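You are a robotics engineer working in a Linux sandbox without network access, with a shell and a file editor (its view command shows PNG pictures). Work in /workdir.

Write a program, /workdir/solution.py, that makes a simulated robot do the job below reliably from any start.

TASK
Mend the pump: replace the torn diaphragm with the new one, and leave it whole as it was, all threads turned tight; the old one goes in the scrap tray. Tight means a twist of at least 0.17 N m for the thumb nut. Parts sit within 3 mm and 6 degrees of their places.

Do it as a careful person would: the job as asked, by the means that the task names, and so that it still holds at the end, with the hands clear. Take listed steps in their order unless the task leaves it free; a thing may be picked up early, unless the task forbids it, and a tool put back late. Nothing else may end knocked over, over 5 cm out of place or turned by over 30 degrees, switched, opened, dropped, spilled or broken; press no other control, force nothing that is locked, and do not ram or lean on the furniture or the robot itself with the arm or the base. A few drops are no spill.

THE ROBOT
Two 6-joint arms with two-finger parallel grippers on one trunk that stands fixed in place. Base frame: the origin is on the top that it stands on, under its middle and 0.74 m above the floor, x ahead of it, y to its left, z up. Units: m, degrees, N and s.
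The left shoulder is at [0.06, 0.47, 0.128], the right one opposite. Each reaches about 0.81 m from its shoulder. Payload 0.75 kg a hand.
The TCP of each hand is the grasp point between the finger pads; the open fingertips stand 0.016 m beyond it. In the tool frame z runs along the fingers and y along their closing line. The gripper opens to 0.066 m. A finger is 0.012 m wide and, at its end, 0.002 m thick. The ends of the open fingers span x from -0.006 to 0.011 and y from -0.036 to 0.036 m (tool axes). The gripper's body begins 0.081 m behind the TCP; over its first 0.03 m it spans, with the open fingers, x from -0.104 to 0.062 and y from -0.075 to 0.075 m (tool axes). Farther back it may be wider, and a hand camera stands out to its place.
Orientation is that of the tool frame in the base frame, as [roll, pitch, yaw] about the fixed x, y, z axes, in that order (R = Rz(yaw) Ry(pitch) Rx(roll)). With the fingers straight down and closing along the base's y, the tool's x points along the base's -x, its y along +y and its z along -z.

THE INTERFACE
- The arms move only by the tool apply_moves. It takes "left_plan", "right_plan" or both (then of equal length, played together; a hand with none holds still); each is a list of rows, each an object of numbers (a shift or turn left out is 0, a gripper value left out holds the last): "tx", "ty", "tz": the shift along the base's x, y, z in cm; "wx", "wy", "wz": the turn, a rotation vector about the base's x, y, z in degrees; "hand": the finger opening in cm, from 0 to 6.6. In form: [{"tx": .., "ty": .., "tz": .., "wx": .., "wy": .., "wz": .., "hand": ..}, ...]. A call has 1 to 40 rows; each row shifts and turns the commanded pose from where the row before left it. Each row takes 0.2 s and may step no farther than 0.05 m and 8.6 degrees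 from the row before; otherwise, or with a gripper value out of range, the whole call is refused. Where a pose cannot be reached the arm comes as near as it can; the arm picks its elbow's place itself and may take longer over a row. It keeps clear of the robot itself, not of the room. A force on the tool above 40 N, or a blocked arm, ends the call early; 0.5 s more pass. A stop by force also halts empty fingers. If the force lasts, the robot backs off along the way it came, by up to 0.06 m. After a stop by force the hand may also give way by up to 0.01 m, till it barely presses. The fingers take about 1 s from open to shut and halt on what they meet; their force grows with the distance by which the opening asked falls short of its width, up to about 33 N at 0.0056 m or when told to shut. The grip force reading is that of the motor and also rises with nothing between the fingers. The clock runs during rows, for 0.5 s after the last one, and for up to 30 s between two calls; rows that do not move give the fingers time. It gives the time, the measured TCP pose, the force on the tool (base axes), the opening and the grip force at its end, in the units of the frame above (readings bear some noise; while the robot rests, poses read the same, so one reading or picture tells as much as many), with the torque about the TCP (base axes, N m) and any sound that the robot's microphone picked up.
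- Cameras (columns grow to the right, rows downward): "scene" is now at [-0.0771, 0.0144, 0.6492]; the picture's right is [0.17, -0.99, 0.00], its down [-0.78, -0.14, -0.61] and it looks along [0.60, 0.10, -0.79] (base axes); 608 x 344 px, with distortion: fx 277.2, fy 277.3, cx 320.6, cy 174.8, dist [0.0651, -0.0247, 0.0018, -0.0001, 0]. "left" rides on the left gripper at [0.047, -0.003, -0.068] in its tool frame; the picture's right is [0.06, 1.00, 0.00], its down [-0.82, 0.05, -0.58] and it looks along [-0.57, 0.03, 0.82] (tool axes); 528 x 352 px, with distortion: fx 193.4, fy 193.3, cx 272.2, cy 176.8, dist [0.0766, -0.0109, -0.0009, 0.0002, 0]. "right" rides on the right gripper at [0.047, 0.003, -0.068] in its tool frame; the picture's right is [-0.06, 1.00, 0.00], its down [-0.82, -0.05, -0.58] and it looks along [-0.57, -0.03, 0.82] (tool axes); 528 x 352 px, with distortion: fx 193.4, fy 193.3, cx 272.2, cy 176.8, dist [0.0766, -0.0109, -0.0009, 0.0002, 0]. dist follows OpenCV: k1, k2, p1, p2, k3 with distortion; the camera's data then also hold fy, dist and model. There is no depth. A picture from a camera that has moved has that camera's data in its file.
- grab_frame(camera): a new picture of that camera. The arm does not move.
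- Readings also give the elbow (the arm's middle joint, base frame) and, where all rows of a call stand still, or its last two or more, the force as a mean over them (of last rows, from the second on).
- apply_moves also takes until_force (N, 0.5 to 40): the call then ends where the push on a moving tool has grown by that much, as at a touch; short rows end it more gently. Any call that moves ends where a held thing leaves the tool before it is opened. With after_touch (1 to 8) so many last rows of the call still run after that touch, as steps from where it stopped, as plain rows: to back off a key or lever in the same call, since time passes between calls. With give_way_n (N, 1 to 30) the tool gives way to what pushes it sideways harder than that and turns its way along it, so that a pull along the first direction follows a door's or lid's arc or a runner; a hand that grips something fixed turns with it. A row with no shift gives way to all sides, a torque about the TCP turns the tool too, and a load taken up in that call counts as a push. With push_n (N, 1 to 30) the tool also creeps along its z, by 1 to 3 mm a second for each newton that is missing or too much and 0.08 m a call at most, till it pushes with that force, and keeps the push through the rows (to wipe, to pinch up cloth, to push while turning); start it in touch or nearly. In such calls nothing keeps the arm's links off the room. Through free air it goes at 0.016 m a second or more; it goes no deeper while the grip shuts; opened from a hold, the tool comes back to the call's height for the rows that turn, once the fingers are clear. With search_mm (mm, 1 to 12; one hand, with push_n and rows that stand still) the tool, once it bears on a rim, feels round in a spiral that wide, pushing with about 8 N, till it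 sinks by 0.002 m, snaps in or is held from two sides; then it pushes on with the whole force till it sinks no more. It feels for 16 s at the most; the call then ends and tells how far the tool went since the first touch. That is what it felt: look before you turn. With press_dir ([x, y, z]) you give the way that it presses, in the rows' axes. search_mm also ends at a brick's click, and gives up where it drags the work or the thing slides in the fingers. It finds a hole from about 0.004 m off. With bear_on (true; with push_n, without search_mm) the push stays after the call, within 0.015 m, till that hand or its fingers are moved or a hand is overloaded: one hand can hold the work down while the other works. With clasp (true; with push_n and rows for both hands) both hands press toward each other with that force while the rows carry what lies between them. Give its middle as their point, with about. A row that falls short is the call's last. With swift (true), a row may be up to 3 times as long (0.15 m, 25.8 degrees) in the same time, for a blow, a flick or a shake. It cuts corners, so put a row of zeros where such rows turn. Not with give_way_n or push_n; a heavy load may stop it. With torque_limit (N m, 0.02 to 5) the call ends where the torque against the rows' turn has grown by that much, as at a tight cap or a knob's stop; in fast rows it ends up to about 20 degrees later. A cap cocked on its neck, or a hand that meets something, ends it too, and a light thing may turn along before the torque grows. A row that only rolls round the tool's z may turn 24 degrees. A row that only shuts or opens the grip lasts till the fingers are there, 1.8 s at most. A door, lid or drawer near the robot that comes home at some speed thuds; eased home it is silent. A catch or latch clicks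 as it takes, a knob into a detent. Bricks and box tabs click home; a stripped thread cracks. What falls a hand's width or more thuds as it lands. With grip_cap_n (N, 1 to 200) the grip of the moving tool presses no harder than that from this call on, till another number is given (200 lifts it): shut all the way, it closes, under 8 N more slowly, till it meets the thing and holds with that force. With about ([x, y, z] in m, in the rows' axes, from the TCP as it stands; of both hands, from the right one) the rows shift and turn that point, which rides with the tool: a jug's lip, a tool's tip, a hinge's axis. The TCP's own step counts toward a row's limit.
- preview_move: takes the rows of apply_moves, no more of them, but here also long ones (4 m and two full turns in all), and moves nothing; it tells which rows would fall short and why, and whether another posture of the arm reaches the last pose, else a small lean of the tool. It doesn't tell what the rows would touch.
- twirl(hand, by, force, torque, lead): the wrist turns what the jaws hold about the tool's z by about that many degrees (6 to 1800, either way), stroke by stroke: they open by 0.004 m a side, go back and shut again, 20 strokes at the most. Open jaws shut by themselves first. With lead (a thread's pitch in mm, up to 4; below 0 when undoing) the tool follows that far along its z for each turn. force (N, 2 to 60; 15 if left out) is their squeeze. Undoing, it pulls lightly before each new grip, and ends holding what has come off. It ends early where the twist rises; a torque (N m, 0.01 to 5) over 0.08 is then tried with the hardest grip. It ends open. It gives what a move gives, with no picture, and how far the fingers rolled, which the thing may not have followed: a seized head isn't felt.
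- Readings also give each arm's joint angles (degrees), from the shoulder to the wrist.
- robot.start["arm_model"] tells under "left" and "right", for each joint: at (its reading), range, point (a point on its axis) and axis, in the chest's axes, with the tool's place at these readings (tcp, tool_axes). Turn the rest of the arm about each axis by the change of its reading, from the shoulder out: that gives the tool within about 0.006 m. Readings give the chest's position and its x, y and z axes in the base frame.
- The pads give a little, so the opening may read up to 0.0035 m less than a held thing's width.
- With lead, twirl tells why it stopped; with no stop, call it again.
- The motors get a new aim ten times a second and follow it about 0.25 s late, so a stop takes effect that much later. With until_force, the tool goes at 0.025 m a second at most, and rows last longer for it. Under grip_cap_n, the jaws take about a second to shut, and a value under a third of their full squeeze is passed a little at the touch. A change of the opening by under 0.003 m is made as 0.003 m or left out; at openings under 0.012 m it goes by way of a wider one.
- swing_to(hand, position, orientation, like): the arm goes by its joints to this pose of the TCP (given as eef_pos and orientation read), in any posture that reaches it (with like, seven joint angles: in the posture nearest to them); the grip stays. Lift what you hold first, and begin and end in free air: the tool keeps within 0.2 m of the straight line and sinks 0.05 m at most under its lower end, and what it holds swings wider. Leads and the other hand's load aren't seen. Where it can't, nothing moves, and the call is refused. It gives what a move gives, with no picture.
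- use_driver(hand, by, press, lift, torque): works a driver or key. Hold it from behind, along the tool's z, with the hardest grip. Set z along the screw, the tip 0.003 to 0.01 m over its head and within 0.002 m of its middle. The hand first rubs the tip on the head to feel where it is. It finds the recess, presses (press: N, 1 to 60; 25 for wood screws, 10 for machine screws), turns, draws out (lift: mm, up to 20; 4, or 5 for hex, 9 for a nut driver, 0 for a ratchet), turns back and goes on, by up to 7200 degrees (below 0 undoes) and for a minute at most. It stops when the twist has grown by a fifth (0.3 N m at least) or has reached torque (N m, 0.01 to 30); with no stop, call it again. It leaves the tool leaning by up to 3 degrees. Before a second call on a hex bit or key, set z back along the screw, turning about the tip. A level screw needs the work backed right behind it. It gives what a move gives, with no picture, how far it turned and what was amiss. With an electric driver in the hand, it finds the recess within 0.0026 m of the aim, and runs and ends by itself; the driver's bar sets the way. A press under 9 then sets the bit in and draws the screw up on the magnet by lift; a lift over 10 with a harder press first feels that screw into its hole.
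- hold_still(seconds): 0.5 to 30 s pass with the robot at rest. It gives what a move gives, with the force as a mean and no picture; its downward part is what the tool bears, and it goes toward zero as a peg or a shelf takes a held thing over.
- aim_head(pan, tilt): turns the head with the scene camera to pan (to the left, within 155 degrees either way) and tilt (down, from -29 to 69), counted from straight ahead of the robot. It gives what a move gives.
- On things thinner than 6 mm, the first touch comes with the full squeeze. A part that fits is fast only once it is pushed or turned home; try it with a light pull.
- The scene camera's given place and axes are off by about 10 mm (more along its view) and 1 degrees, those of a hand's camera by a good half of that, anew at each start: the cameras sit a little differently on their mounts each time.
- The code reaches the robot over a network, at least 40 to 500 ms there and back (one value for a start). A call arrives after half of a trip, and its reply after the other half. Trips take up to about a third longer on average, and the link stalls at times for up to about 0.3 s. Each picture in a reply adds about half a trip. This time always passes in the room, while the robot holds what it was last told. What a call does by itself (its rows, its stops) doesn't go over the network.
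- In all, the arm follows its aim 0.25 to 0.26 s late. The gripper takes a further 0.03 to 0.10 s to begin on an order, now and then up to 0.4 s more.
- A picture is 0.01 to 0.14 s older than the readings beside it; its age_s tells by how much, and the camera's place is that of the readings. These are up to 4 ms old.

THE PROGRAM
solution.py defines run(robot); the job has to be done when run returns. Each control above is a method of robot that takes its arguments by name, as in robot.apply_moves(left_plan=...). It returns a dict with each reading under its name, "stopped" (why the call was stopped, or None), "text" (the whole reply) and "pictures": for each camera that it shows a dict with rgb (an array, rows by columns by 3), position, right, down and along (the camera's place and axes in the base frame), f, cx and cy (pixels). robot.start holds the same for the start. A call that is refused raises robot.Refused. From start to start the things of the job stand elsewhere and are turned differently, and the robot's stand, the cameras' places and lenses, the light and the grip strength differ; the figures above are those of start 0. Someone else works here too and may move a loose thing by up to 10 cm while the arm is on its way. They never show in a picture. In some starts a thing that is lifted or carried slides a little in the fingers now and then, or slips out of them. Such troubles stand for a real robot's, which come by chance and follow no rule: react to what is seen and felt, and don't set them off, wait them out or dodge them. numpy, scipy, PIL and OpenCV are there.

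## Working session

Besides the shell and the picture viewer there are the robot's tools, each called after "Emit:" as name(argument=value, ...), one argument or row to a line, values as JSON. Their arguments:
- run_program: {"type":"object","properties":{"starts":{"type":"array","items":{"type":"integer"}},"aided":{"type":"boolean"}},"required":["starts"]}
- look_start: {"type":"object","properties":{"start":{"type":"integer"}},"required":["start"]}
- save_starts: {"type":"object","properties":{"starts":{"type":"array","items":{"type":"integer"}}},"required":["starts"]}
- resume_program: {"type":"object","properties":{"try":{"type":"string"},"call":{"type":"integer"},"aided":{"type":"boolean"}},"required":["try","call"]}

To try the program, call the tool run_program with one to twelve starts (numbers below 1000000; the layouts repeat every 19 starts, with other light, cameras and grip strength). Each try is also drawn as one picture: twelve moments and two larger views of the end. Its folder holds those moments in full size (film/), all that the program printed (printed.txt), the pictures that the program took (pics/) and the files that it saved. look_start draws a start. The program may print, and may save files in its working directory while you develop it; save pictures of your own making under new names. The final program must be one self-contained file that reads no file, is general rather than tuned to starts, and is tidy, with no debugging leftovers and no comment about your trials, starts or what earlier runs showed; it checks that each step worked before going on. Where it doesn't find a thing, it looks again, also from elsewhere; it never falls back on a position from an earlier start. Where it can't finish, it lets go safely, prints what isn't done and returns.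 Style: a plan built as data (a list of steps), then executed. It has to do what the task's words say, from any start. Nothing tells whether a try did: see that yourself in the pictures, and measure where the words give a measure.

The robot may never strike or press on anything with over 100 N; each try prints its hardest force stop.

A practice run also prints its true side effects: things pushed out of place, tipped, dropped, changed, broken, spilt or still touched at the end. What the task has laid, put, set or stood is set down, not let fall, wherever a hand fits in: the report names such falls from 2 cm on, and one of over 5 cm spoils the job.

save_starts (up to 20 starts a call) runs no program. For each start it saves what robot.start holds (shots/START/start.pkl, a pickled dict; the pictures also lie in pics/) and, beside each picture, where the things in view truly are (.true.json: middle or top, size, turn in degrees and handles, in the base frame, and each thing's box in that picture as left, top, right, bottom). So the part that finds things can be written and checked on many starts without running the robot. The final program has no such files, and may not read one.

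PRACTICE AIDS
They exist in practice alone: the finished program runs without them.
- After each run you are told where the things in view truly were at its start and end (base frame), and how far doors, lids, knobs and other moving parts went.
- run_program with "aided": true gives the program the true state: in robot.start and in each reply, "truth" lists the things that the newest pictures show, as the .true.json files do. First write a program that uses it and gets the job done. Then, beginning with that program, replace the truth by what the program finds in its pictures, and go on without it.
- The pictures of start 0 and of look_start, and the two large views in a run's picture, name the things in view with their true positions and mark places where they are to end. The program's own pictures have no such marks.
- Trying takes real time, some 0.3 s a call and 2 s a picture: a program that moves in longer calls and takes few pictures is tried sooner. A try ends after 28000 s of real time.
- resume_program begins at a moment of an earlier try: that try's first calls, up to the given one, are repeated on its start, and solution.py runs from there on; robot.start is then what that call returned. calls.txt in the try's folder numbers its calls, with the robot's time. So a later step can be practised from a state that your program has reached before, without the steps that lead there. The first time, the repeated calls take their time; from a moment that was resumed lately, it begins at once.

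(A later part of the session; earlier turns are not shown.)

```bash
cd /workdir; ls; wc -l src/*.py; cat build.sh; cat src/g_job.py
```

```text
__pycache__
build.sh
dev
mont.py
pics
runs
shots
solution.py
src
src_v1
start0
  119 src/a_geometry.py
  125 src/b_search.py
  170 src/c_edges.py
  191 src/d_parts.py
  377 src/e_arm.py
  112 src/f_room.py
  679 src/g_job.py
   52 src/h_plan.py
 1825 total
#!/bin/bash
# build.sh [final]  -> solution.py
cd /workdir; cat src/[a-h]_*.py > dev/pump.py
if [ "$1" = final ]; then cp dev/pump.py solution.py; else cat dev/pump.py dev/tail.py $1 > solution.py; fi
python -m py_compile solution.py
# ---------------------------------------------------------------- the bench: getting about and finding things

class Bench:
    """What is known of the bench, and the means to get about on it and to learn more."""

    def __init__(self, robot):
        self.robot = robot
        self.arms = [Arm(robot, side) for side in ("left", "right")]
        self.nuts = [Thing(f"{which} nut", NUT, seat) for which, seat in zip(("first", "second"), NUT_SEATS)]
        self.head = Thing("head", HEAD, HEAD_SEAT)
        self.torn = Thing("torn diaphragm", DIAPHRAGM, DIAPHRAGM_SEAT)
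        self.new = Thing("new diaphragm", DIAPHRAGM, DIAPHRAGM_SEAT)
        self.new.place(laid=True, astray=True)
        self.things = [*self.nuts, self.head, self.torn, self.new]
        self.fitter = self.pump = self.tray = self.leaflet = self.free = None
        self.resting = set()

    def other(self, arm):
        return self.arms[arm is self.arms[0]]

    def holder(self, thing):
        return next((arm for arm in self.arms if arm.load is thing), None)

    def loose(self, but=None):
        return [thing for thing in self.things if thing.pose is not None and not thing.astray and thing is not but]

    def assembly(self):
        return Shape((STAND, np.zeros(3)), *((t.kind.shape, t.seat) for t in self.things if t.seat is not None))

    def blocks(self, but=None, pump=True):
        placed = [(t.kind.shape, t.pose) for t in self.loose(but)] + [(TRAY, self.tray)]
        placed += [(self.assembly(), self.pump)] * pump
        blocks = [Block(pose, *solid) for shape, pose in placed if pose is not None for solid in shape.solids()]
        return blocks + POLE + ([] if self.leaflet is None else leaflet_blocks(self.leaflet))

    def travel(self, arm, pose):
        """Take one arm to a pose while the other rests."""
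        self.rest(self.other(arm))
        self.resting.discard(arm)
        self.journey(arm, pose)

    def journey(self, arm, pose):
        goal = arm.posture(pose)
        route = [] if goal is None else best_route(arm, goal, self.blocks())
        if not route:
            raise Setback(f"the {arm.side} arm has no clear way")
        for joints in route:
            arm.sweep(joints)
            if np.linalg.norm(apart(arm.calibration.tool(joints), arm.pose)[:3]) > 0.02:
                arm.command = None
                raise Setback(f"the {arm.side} arm fell short")

    def rest(self, arm):
        if arm not in self.resting:
            self.journey(arm, fingers_down(arm.chain.shoulder * (1, 1, 0) + (0.24, 0, 0.335), 0))
            self.resting.add(arm)

    def rest_both(self):
        for arm in self.arms:
            self.rest(arm)

    # ---- looking from the head

    def scan(self, pans, tilt=62):
        views = []
        for pan in pans:
            self.robot.aim_head(pan=pan, tilt=tilt)
            views.append(View(self.robot.grab_frame(camera="scene")["pictures"]["scene"]))
        return views

    def find_leaflet(self):
        views = [View(self.robot.start["pictures"]["scene"])] + self.scan((-130, -65, 0, 65, 130))
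        score, pose = search(views, leaflet_cues(), (0.1, 0), 0.75, 0.01, range(0, 360, 4), count=1)[0]
        self.leaflet = pose if score > 0.48 else None

    def spot(self, cues, step, yaws, least, views=()):
        """Yields (pose, view) of likely finds, best first, from more and more turns of the head."""
        for pans, tilt in ((None, 0), ((0,), 62), ((45, -45), 55), ((90, -90), 66)):
            if pans:
                self.rest_both()
                views = self.scan(pans, tilt)
            hits = [(*hit, view) for view in views for hit in search([view], cues, (0.2, 0), 0.62, step, yaws)]
            yield from (hit[1:] for hit in sorted(hits, key=lambda hit: -hit[0]) if hit[0] > least)

    def find_tray(self, views=()):
        pose, _ = next(self.spot(TRAY_CUES, 0.005, range(0, 180, 6), 0.4, views), (None, None))
        if pose is None:
            raise Setback("the scrap tray is not to be seen")
        self.tray = pose

    def survey(self):
        """Find the pump and the tray, and note for each place how far the bare bench reaches round it."""
        self.rest_both()
        views = self.scan((50, -50, 0))
        self.pump, _ = next(self.spot(PUMP_CUES, 0.003, range(0, 360, 10), 0.62, views), (None, None))
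        if self.pump is None:
            raise Setback("the pump is not to be seen")
        self.find_tray(views)
        grid = level_grid((0.2, 0), 60, 0.01, 0.0)
        green = sum(top_view([view], "green", grid)[0] for view in views) > 0.5
        green = cv2.morphologyEx(green.astype(np.uint8), cv2.MORPH_CLOSE, np.ones((2, 2), np.uint8))
        self.free = np.c_[grid[..., :2].reshape(-1, 2), cv2.distanceTransform(green, cv2.DIST_L2, 5).ravel() * 0.01]
        self.fitter = min(self.arms, key=lambda arm: arm.reach_to(self.pump))

    # ---- looking at the pump from the hand

    def round_the_pump(self):
        """Yields the fitting hand's pictures of the pump from one side after another."""
        arm = self.fitter
        bearing = arm.chain.bearing(self.pump[:3, 3])
        for turned, back, height in ((0, 0.03, 0.25), (70, 0.03, 0.22), (140, 0.02, 0.2), (-60, 0.04, 0.2),
                                     (-130, 0.02, 0.2), (0, 0.05, 0.195), (35, 0.06, 0.23), (-30, 0.0, 0.22)):
            pose = fingers_down((*self.pump[:2, 3], height), bearing + turned) @ frame((back, 0, 0))
            if room(arm, [pose], self.blocks()) > 0.012:
                self.travel(arm, pose)
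                yield arm.look()

    def measure_pump(self):
        """Look at the pump from several sides, which calibrates the fitting arm for the work on it."""
        good = 0
        for view in self.round_the_pump():
            good += bool(self.see_pump(view, 0.65) if good else self.first_sight(view))
            if good == 6:
                break
        if good < 3:
            raise Setback("the pump could not be measured")

    def first_sight(self, view):
        """Find the pump in a hand's picture, and which way its arrow points."""
        arm, options = self.fitter, dict(pinned=at(0.15, circle(0.02, 2)), tries=40)
        score, pose = search([view], PUMP_CUES, self.pump[:2, 3], 0.07, 0.002, range(0, 360, 6), count=1)[0]
        arm.calibration.expect("pump", pose, 0.002, 0.004)
        fit = measure(view, self.assembly(), *arm.calibration.predict("pump", arm.joints), **options)
        if score < 0.4 or fit.quality < 0.65:
            return None
        arm.calibration.expect("pump", pose @ facing(HEAD, view, fit.pose @ frame(HEAD_SEAT)), 0.002, 0.004)
        return self.see_pump(view, 0.65, **options)

    def see_pump(self, view, least=0.6, **options):
        fit = self.fitter.observe(view, "pump", self.assembly(), least, **options)
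        self.pump = self.fitter.calibration.place("pump")
        return fit

    def see_seated(self, thing, view):
        """Whether a part shows at its home on the pump. If so it is noted there, a nut at the height seen."""
        self.see_pump(view)
        kind, play = thing.kind, THREAD_LENGTH / 2 * (thing.kind is NUT)
        seated = inv(view.place) @ self.pump @ frame(thing.home + UP * play)
        errors = [0.0007, 0.0007, 0.001 + play, 0.02, 0.02, 0.02]
        fit = measure(view, kind.shape, seated, np.diag(np.square(errors)))
        miss = untwist(inv(seated) @ fit.pose)
        if fit.quality < 0.52 or np.hypot(*miss[:2]) > 0.0025 or abs(miss[2]) > 0.003 + play:
            return False
        thing.place(seat=thing.home + UP * (play + np.clip(miss[2], -play, play)))
        return True

    def check_seat(self, thing):
        if not self.see_seated(thing, self.fitter.look()):
            thing.place(self.pump @ frame(thing.seat), astray=True)
            raise Setback(f"the {thing.name} does not show on its seat")

    # ---- looking for loose things

    def may_be(self, thing, pose, view):
        """False for a find that is another thing, floats in the air, or lies behind the pump or the leaflet."""
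        pump, eye, top = self.assembly(), view.place[:3, 3], pose[None, :3, 3] + UP * 0.015
        screens = [(pump, self.pump)] + ([] if self.leaflet is None else [(SHEET, self.leaflet @ BOARD)])
        if any(shape.hides(carry(inv(place), eye), carry(inv(place), top))[0] for shape, place in screens):
            return False
        spot = (inv(self.pump) @ pose)[:2, 3]
        floors = [centre[2] + half[2] for centre, half in pump.boxes if np.all(np.abs(spot) < half[:2])] or [0]
        rests = thing.kind is not NUT or np.abs(np.array(floors) - pose[2, 3]).min() < 0.003
        return rests and all(span(pose, t.pose) > 0.4 * (thing.kind.width + t.kind.width) for t in self.loose(thing))

    def see_loose(self, arm, thing, view, place):
        """Search a picture for a loose thing round a place, and measure it. True if it is there."""
        kind = thing.kind
        hits = search([view], kind.cues, place[:2, 3], 0.14, 0.0015, kind.yaws)
        for centre, half in self.assembly().boxes if kind is NUT and not thing.laid else ():
            hits += search([view], kind.cues, self.pump[:2, 3], 0.09, 0.0015, kind.yaws, centre[2] + half[2])
        for score, pose in sorted(hits, key=lambda hit: span(hit[1], place) - hit[0]):
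            if score > 0.45 and self.may_be(thing, pose, view):
                if kind is NUT and not thing.laid:
                    thing.views = thing.views[-3:] if span(pose, thing.pose) < 0.02 else []
                    pose = likeliest_lie(thing.views + [view], pose[:3, 3])
                arm.calibration.expect("loose", pose, *((0.002, 0.007) if thing.laid else (0.005, 0.08)))
                if self.track(arm, thing, view, pinned=at(kind.middle, circle(0.015, 2))):
                    return True
        return False

    def track(self, arm, thing, view, **options):
        """Measure a loose thing where the arm expects it, and which way round it lies."""
        fit = arm.observe(view, "loose", thing.kind.shape, **options)
        if fit:
            thing.pose, thing.astray = arm.calibration.place("loose") @ facing(thing.kind, view, fit.pose), False
            thing.views.append(view)
        return fit

    def see_again(self, arm, thing):
        """Look once more at a thing that this arm has just seen. True if it lies where and as it did."""
        before, view = thing.pose, arm.look()
        seen = thing.laid and self.track(arm, thing, view) or self.see_loose(arm, thing, view, before)
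        return seen and span(thing.pose, before) < 0.012 and thing.pose[:3, 2] @ before[:3, 2] > 0.87

    def viewpoints(self, arm, place):
        """Yields clear tool poses, best first, from which the hand's camera sees a place."""
        options, blocks, pump = [], self.blocks(), self.assembly()
        patch = carry(inv(self.pump), at(0.015, circle(0.025, 6, place[:2, 3])))
        for yaw, (back, height) in product(range(0, 360, 30), ((0.055, 0.11), (0.01, 0.11), (0.09, 0.17),
                                                               (0.02, 0.17), (0.03, 0.22), (0.14, 0.22))):
            pose = fingers_down((*place[:2, 3], height), yaw) @ frame((back, 0, 0))
            if (posture := arm.posture(pose)) is not None:
                hidden = pump.hides((inv(self.pump) @ pose @ arm.calibration.mount())[:3, 3], patch, 0.003).mean()
                options.append((height + abs(back - height / 2) + 0.02 * abs(posture[5]) + 0.4 * hidden, pose))
        return (pose for _, pose in sorted(options, key=lambda o: o[0]) if room(arm, [pose], blocks) > 0.02)

    def sight(self, arm, thing, place, sides=2):
        """Go and look round a place for a loose thing, from other sides if the first shows nothing."""
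        tried = []
        for pose in self.viewpoints(arm, place):
            if all(pose[2, 3] > 0.15 and abs(wrap(yaw_of(pose) - yaw)) > 80 for yaw in tried):
                tried.append(yaw_of(pose))
                self.travel(arm, pose)
                if self.see_loose(arm, thing, arm.look(), place):
                    return True
                if len(tried) == sides:
                    break
        return False

    def guesses(self, thing):
        """Yields places to look at, each with a number of sides: the last one, the head's finds, and all round."""
        kind, tried = thing.kind, []
        if thing.pose is not None:
            yield thing.pose, 3
        for pose, view in self.spot(kind.cues, 0.0025, kind.yaws, 0.7):
            if len(tried) < 5 and self.may_be(thing, pose, view) and all(span(pose, t) > 0.05 for t in tried):
                tried.append(pose)
                yield pose, 2
        centre = (self.pump if thing.pose is None else thing.pose)[:2, 3]
        for place in at(0, circle(0.17, 6, centre), circle(0.34, 10, centre)):
            yield frame(place), 1

    def find(self, thing):
        """Look for a thing that is astray: on the pump if it was lost over that, and then on the bench."""
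        if not thing.astray:
            return
        if thing.pose is not None and span(thing.pose, self.pump) < 0.07 and thing.pose[2, 3] > 0.09:
            for view in islice(self.round_the_pump(), 3):
                if self.see_seated(thing, view) or self.see_loose(self.fitter, thing, view, thing.pose):
                    return
        for place, sides in self.guesses(thing):
            if self.sight(min(self.arms, key=lambda arm: arm.reach_to(place)), thing, place, sides):
                return
        raise Setback(f"the {thing.name} is not to be seen")


# ---------------------------------------------------------------- the job: taking, laying down and fitting

CARRY_FORCE, SPIN_FORCE, FULL_FORCE = 16, 10, 200
PITCHES, MOST_LEAN = (0, -22, 22, -32, 32, -40, 40), 41
PROBES = [(0, 0), (0, 0), *circle(0.0016, 6), *circle(0.003, 6)]
NUT_GRASP_HEIGHT, NUT_CLEARED = 0.160, 0.034
TIGHT, AIMED_TWIST = 0.2, 0.25


def grasp(kind, pose, yaw, pitch=0.0):
    """The tool's pose on a thing that lies at a pose, with the fingertips off the ground."""
    middle = pose @ frame(UP * kind.middle) @ pitched(-tilt_of(kind, pose))
    tool = middle @ upright(UP * 0, yaw) @ pitched(pitch) @ fingers_down((PAD_MIDDLE, 0, kind.depth), 0)
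    tips = np.vstack([finger_corners(kind.opening, side)[:2] for side in (-1, 1)])
    return shifted(tool, UP * max(heights(kind, pose).min() + 0.003 - carry(tool, tips)[:, 2].min(), 0))


def covered(view, colour, place, cells):
< truncated lines 301-403 >
....pump, at(HEAD_SEAT[2], circle(0.0345, 8)[1::2]))
                nearest = np.argsort(np.linalg.norm(corners - view.place[:3, 3], axis=1))[:2]
                if top_view([view], "dark", corners[None, nearest])[0].max() < 0.4:
                    self.fit(self.head)

    def take(self, thing, first):
        """Get a thing into a hand from wherever it is. Returns that arm."""
        self.find(thing)
        if thing.seat is not None:
            (self.undo if thing.kind is NUT else self.take_off)(thing)
        elif not self.holder(thing):
            self.take_up(thing, first)
        return self.holder(thing)

    def fetch(self, thing, arm):
        """Get a thing squarely into this arm's fingers, by way of the bench if it needs both arms or righting."""
        for _ in range(6):
            if self.take(thing, arm) is arm and arm.holds_square:
                return
            self.lay_down(self.holder(thing), arm)
        raise Setback(f"the {thing.name} could not be brought into the {arm.side} hand")

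    def clear_places(self, arm, taker):
        """Yields places on the bare bench that both arms reach, the handiest first."""
        places, bare = self.free[:, :2], self.free[:, 2]
        for other in (self.tray, self.pump, *(thing.pose for thing in self.loose())):
            bare = np.minimum(bare, np.linalg.norm(places - other[:2, 3], axis=1) - 0.045)
        reach = {a: np.linalg.norm(places - a.chain.shoulder[:2], axis=1) for a in self.arms}
        farther = np.maximum(reach[arm], reach[taker])
        cost = np.linalg.norm(places - arm.pose[:2, 3], axis=1) * 0.5 + 4 * np.maximum(0.09 - bare, 0)
        cost += 3 * np.maximum(farther - 0.47, 0) + np.maximum(0.1 - places[:, 0], 0)
        cost += 0.15 * ramp(reach[self.other(arm)], 0.66, 0.56) * (taker is arm)
        usable = (bare > 0.045) & (farther < 0.575) & (reach[arm] > 0.24)
        while usable.any():
            place = places[usable][cost[usable].argmin()]
            yield np.r_[place, 0]
            usable &= np.linalg.norm(places - place, axis=1) > 0.019

    def parking(self, arm, taker):
        """A pose for the load on the bench, as near to upright as the hand can bring it, that suits the taker too."""
        thing, kind, blocks = arm.load, arm.load.kind, self.blocks()
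        tilts = [tilt + more for tilt in kind.tilts for more in (0, 6, 12, 18)]
        tilt = next((t for t in tilts if lean_of(pitched(t) @ inv(arm.grip) @ DOWNWARD) < MOST_LEAN), 0)
        for place in self.clear_places(arm, taker):
            options = [(lying(kind, place, yaw, tilt) @ inv(arm.grip), 0, yaw) for yaw in range(0, 360, 30)]
            while (yaw := choose(arm, options, blocks, least=0.012)) is not None:
                grasps = self.grasps(taker, thing, lying(kind, place, yaw, tilt_of(kind, pitched(tilt))))
                ideal = min(handicap for _, handicap, _ in grasps)
                if choose(taker, [g for g in grasps if g[1] < ideal + 0.009], blocks, least=0.012) is not None:
                    return lying(kind, place, yaw, tilt)
                options = [option for option in options if option[2] != yaw]
        raise Setback(f"there is no clear place for the {thing.name}")

    def set_down(self, arm, pose):
        """Lower the load from just above a pose till it bears, let go, and see how it lies."""
        thing = arm.load
        arm.move(shifted(pose, UP * 0.012) @ inv(arm.grip))
        depth = 0.012 - arm.lower(shifted(pose, UP * -0.012) @ inv(arm.grip))
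        if abs(depth) > (0.009 if arm.grip_seen else 0.02):
            raise Setback(f"the {thing.name} did not come to rest as expected")
        thing.place(frame((*(arm.pose @ arm.grip)[:2, 3], pose[2, 3]), pose[:3, :3]), laid=lean_of(pose) < 1,
                    astray=True)
        self.let_go(arm, 0.05)
        arm.calibration.expect("loose", thing.pose, 0.002, 0.005)
        self.see_again(arm, thing)
        thing.laid = not thing.astray and lean_of(thing.pose) < 10
        if thing.astray:
            raise Setback(f"the {thing.name} does not show where it was laid")

    def lay_down(self, arm, taker):
        """Lay an arm's load at a clear place on the bench."""
        pose = self.parking(arm, taker)
        self.travel(arm, shifted(pose, UP * 0.045) @ inv(arm.grip))
        if covered(arm.look_past_load(), "green", pose, 8) > 0.08:
            self.free[:, 2] = np.minimum(self.free[:, 2], np.linalg.norm(self.free[:, :2] - pose[:2, 3], axis=1) - 0.03)
            raise Setback("something lies at the chosen place")
        if lean_of(pose @ inv(arm.grip) @ DOWNWARD) > MOST_LEAN + 4:
            raise Setback(f"the {arm.load.name} has swung in the fingers")
        self.set_down(arm, pose)

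    def lay_aside(self, thing):
        """Take a part off the pump and lay it upright on the bench."""
        for _ in range(6):
            self.lay_down(self.take(thing, self.fitter), self.fitter)
            if thing.laid:
                return
        raise Setback(f"the {thing.name} could not be laid upright")

    def see_tray(self, arm):
        """Look at the tray from one side, where the load does not hide it."""
        stands = [fingers_down((*self.tray[:2, 3], 0.2), yaw) @ frame((-0.01, side, 0))
                  for yaw, side in product(range(0, 360, 30), (-0.16, 0.16))]
        stand = choose(arm, [(pose, 0.1 * span(pose, arm.pose), pose) for pose in stands], self.blocks())
        if stand is None:
            raise Setback("the tray is out of reach")
        self.travel(arm, stand)
        score, seen = search([arm.look_past_load()], TRAY_CUES, self.tray[:2, 3], 0.13, 0.002, range(0, 180, 3))[0]
        if score < 0.55:
            self.find_tray()
            raise Setback("the tray is not where it was")
        moved, self.tray = span(seen, self.tray), seen
        if moved > 0.04:
            raise Setback("the tray has been moved")

    def scrap(self, thing):
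        """Lay a thing in the middle of the tray."""
        nearest = min(self.arms, key=lambda arm: arm.reach_to(self.tray))
        arm = self.fitter if self.fitter.reach_to(self.tray) < 0.54 else nearest
        self.fetch(thing, arm)
        self.see_tray(arm)
        places = [self.tray @ upright((x, 0, TRAY_FLOOR), yaw) for x in (0, -0.015, 0.015) for yaw in (0, 90, 180, 270)]
        pose = choose(arm, [(p @ inv(arm.grip), span(p, self.tray) * 0.5, p) for p in places], self.blocks())
        if pose is None:
            raise Setback("the tray is out of reach")
        self.travel(arm, shifted(pose, UP * 0.05) @ inv(arm.grip))
        if covered(arm.look_past_load(), "red", pose, 11) > 0.05:
            raise Setback("the tray is not under the hand")
        self.set_down(arm, pose)
        view = thing.views[-1]
        view.hide(thing.kind.shape, inv(view.place) @ thing.pose)
        if not thing.laid or covered(view, "red", thing.pose, 10) > 0.1:
            raise Setback(f"the {thing.name} does not lie in the tray")

    def fit(self, thing):
        """Put a part over the studs and carry it down to its seat, a nut to the start of its thread."""
        self.find(thing)
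        if thing.seat is not None:
            return
        arm, seat = self.fitter, thing.home + UP * THREAD_LENGTH * (thing.kind is NUT)
        self.fetch(thing, arm)
        if (place := self.seating(thing, arm.grip)) is None:
            self.lay_down(arm, arm)
            raise Setback(f"there is no room to fit the {thing.name} as it is held")

        def tool(height, aside=(0, 0)):
            return self.pump @ shifted(place, (*aside, height - place[2, 3])) @ inv(arm.grip)

        self.travel(arm, tool(STUD_TIP + 0.02))
        height = STUD_TIP + 0.02
        for aside in PROBES:
            if height < STUD_TIP - 0.005:
                arm.move(tool(height + 0.002, aside), free=False)
            else:
                arm.move(tool(max(height, STUD_TIP + 0.004), aside), 0.004, free=False)
                self.line_up(lambda: tool(STUD_TIP + 0.004, aside))
            arm.lower(tool(seat[2] - 0.004, aside))
            arm.see_grip(arm.look())
            if (height := (inv(self.pump) @ arm.pose @ arm.grip)[2, 3]) < seat[2] + 0.003:
                break
        else:
            raise Setback(f"the {thing.name} does not go down to its seat")
        thing.place(seat=seat)
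        self.let_go(arm, STUD_TIP + 0.04 - arm.pose[2, 3])
        self.check_seat(thing)

    def line_up(self, aim):
        """Bring the load over the studs, by pictures that show both."""
        arm = self.fitter
        for _ in range(3):
            view = arm.look()
            slid = arm.see_grip(view)
            if not arm.holds_square:
                raise Setback(f"the {arm.load.name} does not sit well in the fingers")
            self.see_pump(view, 0.7)
            near = np.linalg.norm(apart(aim(), arm.pose)[:3]) < 0.003
            if not near:
                arm.move(aim(), 0.005)
            arm.settle(aim())
            if near and slid < 0.0008:
                return

    # ---- the nuts

    def on_nut(self, nut, roll, offset=0.0):
        """The tool's pose round a nut at a roll of the wrist, with the nut this far along the pads."""
        place = carry(self.pump, np.r_[nut.home[:2], NUT_GRASP_HEIGHT])
        yaw = self.fitter.chain.bearing(place) + roll - yaw_of(self.pump)
        return frame(place, self.pump[:3, :3]) @ fingers_down((0, 0, 0), yaw) @ frame((-offset, 0, 0))

    def stroke_ends(self, nut):
        """The widest range of rolls over which the hand on a nut keeps clear."""
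        blocks = self.blocks(pump=False)
        runs = groupby(range(-140, 141, 10), lambda r: room(self.fitter, [self.on_nut(nut, r)], blocks, 0.035) > 0.004)
        widest = max((list(rolls) for clear, rolls in runs if clear), key=len, default=[])
        if len(widest) < 8:
            raise Setback(f"there is no room to turn the {nut.name}")
        return widest[0], widest[-1]

    def reach_nut(self, nut, roll, offset=0.0):
        """Bring the open fingers round a nut on its stud, at a roll of the wrist."""
        arm = self.fitter
        if span(arm.pose, self.on_nut(nut, roll)) > 0.008 or arm.pose[2, 3] > NUT_GRASP_HEIGHT + 0.01:
            self.travel(arm, shifted(self.on_nut(nut, roll, offset), UP * 0.03))
            arm.fingers(NUT.opening)
            self.see_pump(arm.look())
            self.descend(arm, self.on_nut(nut, roll, offset), nut.seat[2] + NUT_TOP)
        else:
            arm.roll(roll - arm.rolled)
            arm.settle(self.on_nut(nut, arm.rolled, offset), 0.0006, 0.0018)

    def grip_nut(self, nut, force):
        self.shut_on(self.fitter, nut, self.pump @ frame(nut.seat), force)

    def stroke(self, nut, start, end, force, push=0.0, **options):
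        """Turn a nut from one roll of the wrist to another. False if a torque limit ended it."""
        arm = self.fitter
        self.reach_nut(nut, start)
        self.grip_nut(nut, force)
        if push:
            arm.move(shifted(arm.pose, UP * -push), free=False)
        return arm.roll(end - start, **options)

    def undo(self, nut):
        """Break a nut loose, spin it up the stud and lift it off."""
        arm = self.fitter
        low, high = self.stroke_ends(nut)
        self.reach_nut(nut, (low + high) / 2 - 20, PAD_MIDDLE)
        self.grip_nut(nut, FULL_FORCE)
        for _ in range(4):
            arm.roll(10)
        if abs(arm.torque) > 0.14:
            raise Setback(f"the {nut.name} does not come loose")
        turns, risen = (high - low) / 360, (nut.seat[2] - nut.home[2]) / THREAD_LENGTH * THREAD_TURNS
        for _ in range(int(2 * THREAD_TURNS / turns)):
            arm.fingers(NUT_CLEARED)
            self.stroke(nut, low, high, CARRY_FORCE)
            risen += turns
            nut.seat = nut.home + UP * THREAD_LENGTH * min(risen / THREAD_TURNS, 1)
            if risen > THREAD_TURNS + 0.6 and self.comes_off(nut):
                return
        raise Setback(f"the {nut.name} does not come off")

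    def comes_off(self, nut):
        """Try a light pull on a nut, and go on lifting if it follows."""
        arm, start = self.fitter, self.fitter.pose
        arm.move(shifted(start, UP * 0.005), 0.002, free=False)
        risen = arm.pose[2, 3] - start[2, 3]
        if risen > 0.0025:
            arm.hold(nut, self.pump @ frame(nut.seat + UP * risen))
            self.draw_off(arm)
        return risen > 0.0025

    def run_down(self, nut):
        """Spin a nut down, with a light push, till it bears on the head; where it binds sooner, back it off."""
        self.fit(nut)
        arm = self.fitter
        low, high = self.stroke_ends(nut)
        for left in reversed(range(int((THREAD_TURNS + 4) * 360 / (high - low)))):
            free = self.stroke(nut, high, low, SPIN_FORCE, push=0.0015, torque_limit=0.07)
            arm.fingers(NUT_CLEARED)
            if not (free and left):
                self.check_seat(nut)
                if nut.seat[2] < nut.home[2] + THREAD_LENGTH / 2:
                    arm.move(shifted(arm.pose, UP * 0.035))
                    return
            if not free:
                self.stroke(nut, (low + high) / 2, high, CARRY_FORCE)
                arm.fingers(NUT_CLEARED)
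        raise Setback(f"the {nut.name} does not run down")

    def tighten(self, nut):
        """Turn a nut in small steps till the twist, less the wrist's own friction, is well past tight."""
        if nut.seat is None:
            self.run_down(nut)
        arm, best = self.fitter, 0

        def felt():
            arm.roll(-2)
            return arm.torque

        low, high = self.stroke_ends(nut)
        self.reach_nut(nut, (low + high) / 2 + 35, PAD_MIDDLE)
        friction, twists = max(np.mean([felt() for _ in range(3)]), 0.03), [0]
        self.grip_nut(nut, FULL_FORCE)
        while best < AIMED_TWIST and len(twists) < 30:
            twists.append(felt() - friction)
            best = max(best, min(twists[-2:]))
        arm.fingers(NUT.opening)
        if best < TIGHT:
            self.run_down(nut)
            raise Setback(f"the {nut.name} is not tight yet")
        arm.move(shifted(arm.pose, UP * 0.035))
        self.check_seat(nut)

    # ---- when something goes wrong

    def recover(self):
        """Take the hands straight up out of contact, opening those that hold nothing."""
        for arm in self.arms:
            if arm not in self.resting and self.pump is not None:
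                if not arm.load:
                    arm.fingers(DIAPHRAGM.opening if arm.gap > 0.045 else NUT.opening)
                on_pump = span(arm.pose, self.pump) < 0.05 and arm.pose[2, 3] > 0.1
                rise = (STUD_TIP + 0.05 if on_pump else 0.065) - arm.pose[2, 3]
                if rise > 0:
                    arm.move(shifted(arm.pose, UP * rise), 0.004, free=False)

    def empty_hands(self):
        for arm in self.arms:
            if arm.load:
                self.lay_down(arm, arm)
```

```bash
cd /workdir; cat src/e_arm.py; cat src/h_plan.py
```

```text
# ---------------------------------------------------------------- an arm

JOINTS = [0, 1, 3, 4, 5, 6]
PAD_MIDDLE = 0.002


class Chain:
    """The kinematics of an arm's six moving joints, in radians."""

    def __init__(self, start, side):
        model = start["arm_model"][side]
        chest = frame(start["chest position"], np.array(start["chest axes"]).T)
        self.zero, self.limits = np.radians(model["at"])[JOINTS], np.radians(model["range"])[JOINTS]
        self.points = carry(chest, np.array(model["point"])[JOINTS])
        axes = np.array(model["axis"])[JOINTS] @ chest[:3, :3].T
        self.axes = axes / np.linalg.norm(axes, axis=1)[:, None]
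        self.tool = chest @ frame(model["tcp"], Rotation.from_matrix(np.array(model["tool_axes"]).T).as_matrix())
        self.shoulder = self.points[1]
        self.anticlockwise = -np.sign(self.axes[5] @ self.tool[:3, 2])

    def links(self, joints):
        """The tool's pose, and a point on each joint with its axis."""
        moved, points, axes = np.eye(4), [], []
        for point, axis, angle in zip(self.points, self.axes, joints - self.zero):
            points.append(carry(moved, point))
            axes.append(moved[:3, :3] @ axis)
            rotation = turn(axis * angle)
            moved = moved @ frame(point - rotation @ point, rotation)
        return moved @ self.tool, np.array(points), np.array(axes)

    def pose(self, joints):
        return self.links(joints)[0]

    def jacobian(self, joints):
        pose, points, axes = self.links(joints)
        return pose, np.vstack([np.cross(axes, pose[:3, 3] - points).T, axes.T])

    def solve(self, pose, joints):
        for _ in range(30):
            reached, moves = self.jacobian(joints)
            step = np.linalg.solve(moves.T @ moves + 1e-6 * np.eye(6), moves.T @ apart(pose, reached))
            joints = joints + step * 0.4 / max(np.abs(step).max(), 0.4)
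            if np.abs(step).max() < 1e-5:
                break
        return joints

    def bearing(self, place):
        return np.degrees(np.arctan2(*(place - self.shoulder)[1::-1]))

    def posture(self, pose):
        """Joints with the elbow up that reach a pose with some room to spare, or None."""
        wrist = carry(pose, np.array([0, 0, -0.2]))
        if not 0.2 < np.linalg.norm(wrist - self.shoulder) < 0.597:
            return None
        joints = np.radians([self.bearing(wrist) * self.axes[0, 2], 10, 90, 0, 80, 0])
        joints[5] = np.radians(wrap(yaw_of(pose) - yaw_of(self.pose(joints)))) * self.anticlockwise
        joints = self.solve(pose, joints)
        low, high = self.limits.T + np.radians([[6], [-6]])
        folded = joints[4] > np.radians(113) and abs(joints[5]) > np.pi / 2
        fits = np.all((low < joints) & (joints < high)) and not folded
        return joints if fits and np.abs(apart(pose, self.pose(joints))).max() < 1e-3 else None


class Calibration:
    """Kalman filter for what an arm's readings miss.

    Its state: joint offsets, the camera's place on the tool, and the poses of the pump and of one loose thing.
    """
    SLOTS = {"pump": slice(12, 18), "loose": slice(18, 24)}

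    def __init__(self, chain, mount):
        self.chain, self.nominal_mount = chain, mount
        self.anchors = dict.fromkeys(self.SLOTS, np.eye(4))
        self.state = np.zeros(24)
        self.spread = np.diag(np.r_[0.015, 0.015, 0.015, 0.04, 0.04, 0.04, [0.005] * 3, [0.008] * 3, [0] * 12] ** 2)

    def tool(self, joints):
        return self.chain.pose(joints + self.state[:6])

    def mount(self):
        return self.nominal_mount @ twist(self.state[6:12])

    def place(self, slot):
        return self.anchors[slot] @ twist(self.state[self.SLOTS[slot]])

    def expect(self, slot, pose, height_error, lean_error):
        """Start afresh with a thing near this pose."""
        part, axes = self.SLOTS[slot], np.kron(np.eye(2), pose[:3, :3])
        errors = np.array([0.02, 0.02, height_error, lean_error, lean_error, 0.15])
        self.anchors = {**self.anchors, slot: pose}
        self.state[part], self.spread[part], self.spread[:, part] = 0, 0, 0
        self.spread[part, part] = axes.T @ np.diag(errors ** 2) @ axes

    def linearise(self, slot, joints, state):
        """A slot's pose in the camera's frame (None: the tool's), its slopes, and what the state can't explain."""
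        def seen(x):
            in_camera = inv(self.nominal_mount @ twist(x[6:12]))
            if slot is None:
                return in_camera
            return in_camera @ inv(self.chain.pose(joints + x[:6])) @ self.anchors[slot] @ twist(x[self.SLOTS[slot]])
        pose = seen(state)
        lever = np.eye(6)
        lever[:3, 3:] = -np.cross(AXES, (inv(pose) @ inv(self.mount()))[:3, 3]).T
        wobble = lever @ np.diag(np.repeat([0.0004, 0.0015], 3) ** 2) @ lever.T * (1 if slot else 0.01)
        return pose, slopes(lambda step: untwist(inv(pose) @ seen(state + step)), 24), wobble

    def predict(self, slot, joints):
        pose, moves, wobble = self.linearise(slot, joints, self.state)
        return pose, moves @ self.spread @ moves.T + wobble

    def update(self, slot, joints, fit):
        state = self.state
        for _ in range(3):
            pose, moves, wobble = self.linearise(slot, joints, state)
            noise = np.linalg.inv(fit.information + np.eye(6)) + wobble
            gain = self.spread @ moves.T @ np.linalg.inv(moves @ self.spread @ moves.T + noise)
            state = self.state + gain @ (untwist(inv(pose) @ fit.pose) + moves @ (state - self.state))
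        kept = np.eye(24) - gain @ moves
        self.state, self.spread = state, kept @ self.spread @ kept.T + gain @ noise @ gain.T


class Friction:
    """Kalman filter for how far each soft joint rests from its command: a sag, and a lag either way."""
    LAG = np.radians([0.15, 0.90, 0.47, 0.11, 0.15, 0.10])

    def __init__(self):
        self.state = np.r_[np.radians([0, -1, -0.25, 0, 0, 0]), self.LAG]
        self.spread = np.diag(np.radians([0.1, 0.3, 0.3, 0.15, 0.15, 0.1, 0.03, 0.1, 0.07, 0.03, 0.03, 0.03]) ** 2)

    def lead(self, way):
        return self.state[:6] + way * self.state[6:]

    def learn(self, way, travel, lead):
        far = np.abs(travel).max()
        self.spread += np.diag(np.r_[0.0003 + min(far, 0.5) * np.array([8, 20, 15, 12, 12, 6]) / 1000,
                                     (0.005 + 0.15 * min(far, 1)) * self.LAG] ** 2)
        for joint in np.flatnonzero(way):
            moves = np.r_[np.eye(6)[joint], np.eye(6)[joint] * way]
            miss = lead[joint] - moves @ self.state
            if abs(travel[joint]) > np.radians(0.08) or miss * way[joint] > 0:
                gain = self.spread @ moves / (moves @ self.spread @ moves + np.radians(0.05) ** 2)
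                self.state += gain * miss
                self.spread -= np.outer(gain, moves @ self.spread)
        self.state[6:] = np.clip(self.state[6:], 0.5 * self.LAG, 1.6 * self.LAG)


def finger_corners(gap, side):
    """Corners of a finger that the hand's camera sees, in the tool's frame."""
    corners = [(0.0088, 0, 0.016), (-0.00105, 0, 0.016), (-0.02317, 0.00619, -0.045),
               (0.00883, 0.0017, 0.016), (0.01704, 0.0199, -0.025)]
    return (corners + AXES[1] * gap / 2) * (1, side, 1)


def fingers_shape(gap):
    shape = Shape()
    for side in (-1, 1):
        corners = finger_corners(gap, side)
        for a, b, count in ((0, 1, 8), (1, 2, 40), (3, 4, 30)):
            shape.line(corners[a], corners[b], count, np.array([1, 0, -1.0]))
    return shape


class Arm:
    """Moves one arm to where it truly is meant to be, and takes its pictures."""

    def __init__(self, robot, side):
        self.robot, self.side = robot, side
        self.chain, self.friction = Chain(robot.start, side), Friction()
        camera = View(robot.start["pictures"][side]).place
        self.calibration = Calibration(self.chain, inv(self.read_pose(robot.start)) @ camera)
        self.load = self.grip = self.command = None
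        self.way, self.grip_seen, self.finger_quality = np.zeros(6), False, 0.92
        self.read(robot.start)
        self.find_fingers(robot.start["pictures"][side])

    def read_pose(self, reply):
        axes = Rotation.from_euler("xyz", reply[self.side + "_orientation"], degrees=True).as_matrix()
        return frame(reply[self.side + "_eef_pos"], axes)

    def read(self, reply):
        joints = np.radians(reply[self.side + "_joint angles"])[JOINTS]
        self.joints = (joints + self.chain.solve(self.read_pose(reply), joints)) / 2
        self.gap = reply[self.side + "_finger_gap"]
        self.lift, self.torque = reply[self.side + "_force"][2], reply[self.side + "_torque"][2]

    @property
    def pose(self):
        return self.calibration.tool(self.joints)

    def reach_to(self, pose):
        return span(frame(self.chain.shoulder), pose)

    def posture(self, pose):
        joints = self.chain.posture(pose)
        return None if joints is None else joints - self.calibration.state[:6]

    def take_command(self):
        """Give the arm a known command where it stands; at the start and after a stop it has none."""
        if self.command is None:
            command = self.joints + self.friction.lead(0)
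            pose = self.chain.pose(command)
            self.read(self.robot.swing_to(
                hand=self.side, position=pose[:3, 3].tolist(), like=np.insert(np.degrees(command), 2, 0).tolist(),
                orientation=Rotation.from_matrix(pose[:3, :3]).as_euler("xyz", degrees=True).tolist()))
            self.command, self.way = command, np.zeros(6)

    def play(self, commands, opening=None, wait=0, **options):
        """Run through joint commands, one a row; the fingers move after some. False if a torque limit ended it."""
        poses = [self.chain.pose(command) for command in [self.command, *commands]]
        steps = [apart(b, a) * np.repeat([100, 180 / np.pi], 3) for a, b in zip(poses, poses[1:])]
        rows = [dict(zip(("tx", "ty", "tz", "wx", "wy", "wz"), step.tolist())) for step in steps]
        if opening is not None:
            rows[wait:] = [dict(row, hand=100 * opening) for row in rows[wait:]]
        for first in range(0, len(rows), 40):
            self.command = None
            reply = self.robot.apply_moves(**{self.side + "_plan": rows[first:first + 40]}, **options)
            self.read(reply)
            if self.load and (self.gap < self.load.kind.width - 0.008 or "left the tool" in reply["text"]):
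                lost, self.load = self.load, None
                lost.place(self.pose @ self.grip, astray=True)
                raise Setback(f"the {lost.name} slipped out of the fingers")
            if reply["stopped"] and "torque_limit" in options:
                return False
            if reply["stopped"]:
                raise Setback(f"the {self.side} arm was stopped: {reply['stopped']}")
        self.command = commands[-1]
        return True

    def follow(self, path, free=True):
        """Lead each joint along a path by its sag and its lag; in free air, learn both on arrival."""
        self.take_command()
        before, aim, way, commands = self.joints, self.joints, np.zeros(6), []
        for joints in path:
            moving = np.abs(joints - aim) > np.radians(0.025)
            way, aim = np.where(moving, np.sign(joints - aim), way), np.where(moving, joints, aim)
            commands.append(np.where(way, aim + self.friction.lead(way), self.command))
        self.play(commands + commands[-1:] * 2)
        self.way = np.where(way, way, self.way)
        if free:
            self.friction.learn(way, self.joints - before, self.command - self.joints)

    def sweep(self, joints):
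        """Go to a posture with all joints turning evenly."""
        poses = [self.chain.pose(q) for q in np.linspace(self.joints, joints, 9)]
        steps = np.array([apart(b, a) for a, b in zip(poses, poses[1:])])
        rows = 8 * max(np.linalg.norm(steps[:, :3], axis=1).max() / 0.025,
                       np.linalg.norm(steps[:, 3:], axis=1).max() / np.radians(6))
        self.follow(np.linspace(self.joints, joints, int(rows) + 2)[1:])

    def move(self, pose, step=0.012, free=True):
        """Go to a nearby pose in a straight line."""
        start, offsets = self.pose, self.calibration.state[:6]
        way = apart(pose, start)
        rows = int(max(np.linalg.norm(way[:3]) / step, np.linalg.norm(way[3:]) / np.radians(5))) + 1
        path = [self.joints + offsets]
        for row in range(rows):
            path.append(self.chain.solve(between(start, pose, (row + 1) / rows), path[-1]))
        self.follow(path[1:] - offsets, free)

    def settle(self, pose, level=0.0004, height=0.0012):
        """Creep on to a pose, sparing the two stiff joints where the wrist can make up for them."""
        allowed = np.r_[level, level, height, [np.radians(0.4)] * 3]
        for _ in range(6):
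            reached, moves = self.chain.jacobian(self.joints + self.calibration.state[:6])
            miss, moves = apart(pose, reached) / allowed, moves / allowed[:, None]
            if np.linalg.norm(miss) < 1.4:
                return
            options = []
            for stiff in ((), (1,), (2,), (1, 2)):
                used, step = [0, *stiff, 3, 4, 5], np.zeros(6)
                step[used] = np.linalg.lstsq(moves[:, used], miss, rcond=None)[0]
                jolt = sum(np.sum((moves[:, j] * np.radians(0.05 if step[j] * self.way[j] > 0 else 0.12)) ** 2)
                           for j in stiff)
                options.append((np.sum((moves @ step - miss) ** 2) + jolt, step))
            self.follow([self.joints + min(options, key=lambda option: option[0])[1]])

    def lower(self, pose, push=9):
        """Go straight down in steps, shorter where the arm is stiff. Returns how far above a pose it came to bear."""
        aim = height = self.pose[2, 3] - pose[2, 3]
        idle, step = max(self.lift, 0), min(0.008 * self.reach_to(pose), 0.0035)
        while height > 0.0015 and height - aim < 2 * step and self.lift < idle + push:
            aim = max(aim - step, 0) if aim > 0.0015 else aim - 0.002
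            self.move(shifted(pose, UP * aim), 0.02, free=False)
            height, idle = self.pose[2, 3] - pose[2, 3], min(idle, max(self.lift, 0))
        return height

    def fingers(self, opening, force=None):
        """Set the fingers, with the joints eased first so that the hand neither presses nor creeps."""
        self.take_command()
        self.way = np.zeros(6)
        self.play([self.joints + self.friction.lead(0)] * 4, opening, 2, **({"grip_cap_n": force} if force else {}))

    def roll(self, by, **options):
        """Turn the last joint's command alone, by degrees anticlockwise from above."""
        self.take_command()
        goal = self.command + np.eye(6)[5] * np.radians(by) * self.chain.anticlockwise
        return self.play(np.linspace(self.command, goal, int(abs(by) / 23) + 2)[1:], **options)

    @property
    def rolled(self):
        return np.degrees(self.joints[5]) * self.chain.anticlockwise

    def find_fingers(self, picture):
        """Learn how the camera sits against the fingers; each picture that fails lowers the demand on the next."""
        if self.finger_quality and not self.load:
            fit = self.observe(View(picture), None, fingers_shape(self.gap), self.finger_quality,
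                               tries=24, reach=24, enough=2)
            self.finger_quality = None if fit else self.finger_quality - 0.04

    def look(self):
        """A picture from the hand, with the fingers masked."""
        picture = self.robot.grab_frame(camera=self.side)["pictures"][self.side]
        self.find_fingers(picture)
        mount = self.calibration.mount()
        view = View(picture, self.pose @ mount)
        for side, edge in ((-1, 0), (1, view.width)):
            tip, far_tip, root, ridge_tip, ridge = view.project(carry(inv(mount), finger_corners(self.gap, side)))
            root = far_tip + (root - far_tip) * (view.height - far_tip[1]) / (root[1] - far_tip[1])
            knee = ridge_tip + (ridge - ridge_tip) * 35 / max(ridge[1] - ridge_tip[1], 12)
            corners = [ridge_tip, tip, far_tip, root, (edge, view.height), (edge, knee[1] - 8), knee]
            cv2.fillPoly(view.mask, [np.rint(corners).astype(np.int32)], 1)
        view.mask = cv2.dilate(view.mask, np.ones((7, 7), np.uint8))
        return view

    def covers(self):
        """What the hand holds, as it stands before the camera."""
        return [(self.load.kind.shape, inv(self.calibration.mount()) @ self.grip)] if self.load else []

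    def observe(self, view, slot, shape, least=0.6, **options):
        """Fit a shape where the calibration expects it, and learn from a good fit."""
        fit = measure(view, shape, *self.calibration.predict(slot, self.joints), self.covers(), **options)
        if fit.quality < least:
            return None
        self.calibration.update(slot, self.joints, fit)
        return fit

    def hold(self, thing, pose):
        """Note that the pads have shut on a thing at this pose, which centres it and turns it square."""
        kind, grip = thing.kind, inv(self.pose) @ pose
        pitch = np.degrees(np.arctan2(grip[0, 2], grip[2, 2]))
        yaw = 180 * (pitch > 0) if kind is NUT else 90 * round(yaw_of(pitched(-pitch) @ grip) / 90)
        self.grip = frame(carry(grip, UP * kind.middle) * (1, 0, 1)) @ pitched(pitch) @ upright(-UP * kind.middle, yaw)
        self.load, self.grip_seen = thing, True
        thing.place()

    def see_grip(self, view):
        """Measure how the load sits in the fingers, where it may have slid or swung. Returns by how much it has."""
        kind, grip, mount = self.load.kind, self.grip, self.calibration.mount()
        pivot, down, fits = frame(carry(grip, UP * kind.middle)), -self.pose[2, :3] * (1, 0, 1), []
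        moves = slopes(lambda step: untwist(inv(grip) @ pivot @ twist(step) @ inv(pivot) @ grip), 6)
        for slide, swing, handicap in ((0, 0.015, 0), (0.007, 0.015, 0.06), (0.007, 0.25, 0.15)):
            spread = np.diag(np.square([0.001, 0.001, 0.001, 0.015, swing, 0.04]))
            spread[:3, :3] += np.outer(down, down) * slide ** 2
            guess = inv(mount) @ shifted(grip, down * slide)
            fit = measure(view, kind.shape, guess, moves @ spread @ moves.T, tries=24 if slide else 6)
            fits.append((fit.quality - handicap, fit))
            if fits[-1][0] > 0.72:
                break
        fit = max(fits, key=lambda scored: scored[0])[1]
        self.grip_seen = fit.quality > 0.55
        self.grip = mount @ fit.pose if self.grip_seen else grip
        return distance(self.grip, grip)

    def look_past_load(self):
        """A picture that checks the grip, and then has the load masked."""
        view = self.look()
        self.see_grip(view)
        view.hide(*self.covers()[0])
        return view

    @property
    def holds_square(self):
        kind = self.load.kind
        slid = np.linalg.norm(carry(self.grip, UP * kind.middle) - (PAD_MIDDLE, 0, kind.depth))
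        return self.grip_seen and slid < 0.008 and lean_of(DOWNWARD @ self.grip) < 9


# ---------------------------------------------------------------- the plan

Step = namedtuple("Step", "words action arguments", defaults=[()])
ATTEMPTS = 9


def make_plan(job):
    first, second = job.nuts
    return [
        Step("find the leaflet, to keep clear of it", job.find_leaflet),
        Step("find the pump and the tray", job.survey),
        Step("measure the pump", job.measure_pump),
        Step("find the new diaphragm", job.find, [job.new]),
        Step("take the first nut off", job.lay_aside, [first]),
        Step("take the second nut off", job.lay_aside, [second]),
        Step("part the head from the torn diaphragm", job.part_head),
        Step("lay the head aside", job.lay_aside, [job.head]),
        Step("put the torn diaphragm in the scrap tray", job.scrap, [job.torn]),
        Step("fit the new diaphragm", job.fit, [job.new]),
        Step("put the head back", job.fit, [job.head]),
        Step("put the first nut on and run it down", job.run_down, [first]),
        Step("put the second nut on and run it down", job.run_down, [second]),
        Step("tighten the first nut", job.tighten, [first]),
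        Step("tighten the second nut", job.tighten, [second]),
        Step("take the hands clear", job.rest_both),
    ]


def carry_out(job, step, troubled=False):
    """Do a step, going at it again after each setback. True if it worked."""
    for _ in range(ATTEMPTS):
        try:
            if troubled:
                job.recover()
            step.action(*step.arguments)
            return True
        except (Setback, job.robot.Refused, np.linalg.LinAlgError) as trouble:
            print(f"{step.words}: {trouble}")
            troubled = True
    return False


def run(robot):
    job = Job(robot)
    plan = make_plan(job)
    for index, step in enumerate(plan):
        if not carry_out(job, step):
            for last in (Step("set down what is held", job.empty_hands), plan[-1]):
                carry_out(job, last, troubled=True)
            print("Not done:", "; ".join(left.words for left in plan[index:]))
            return
    print("The pump is mended.")
```

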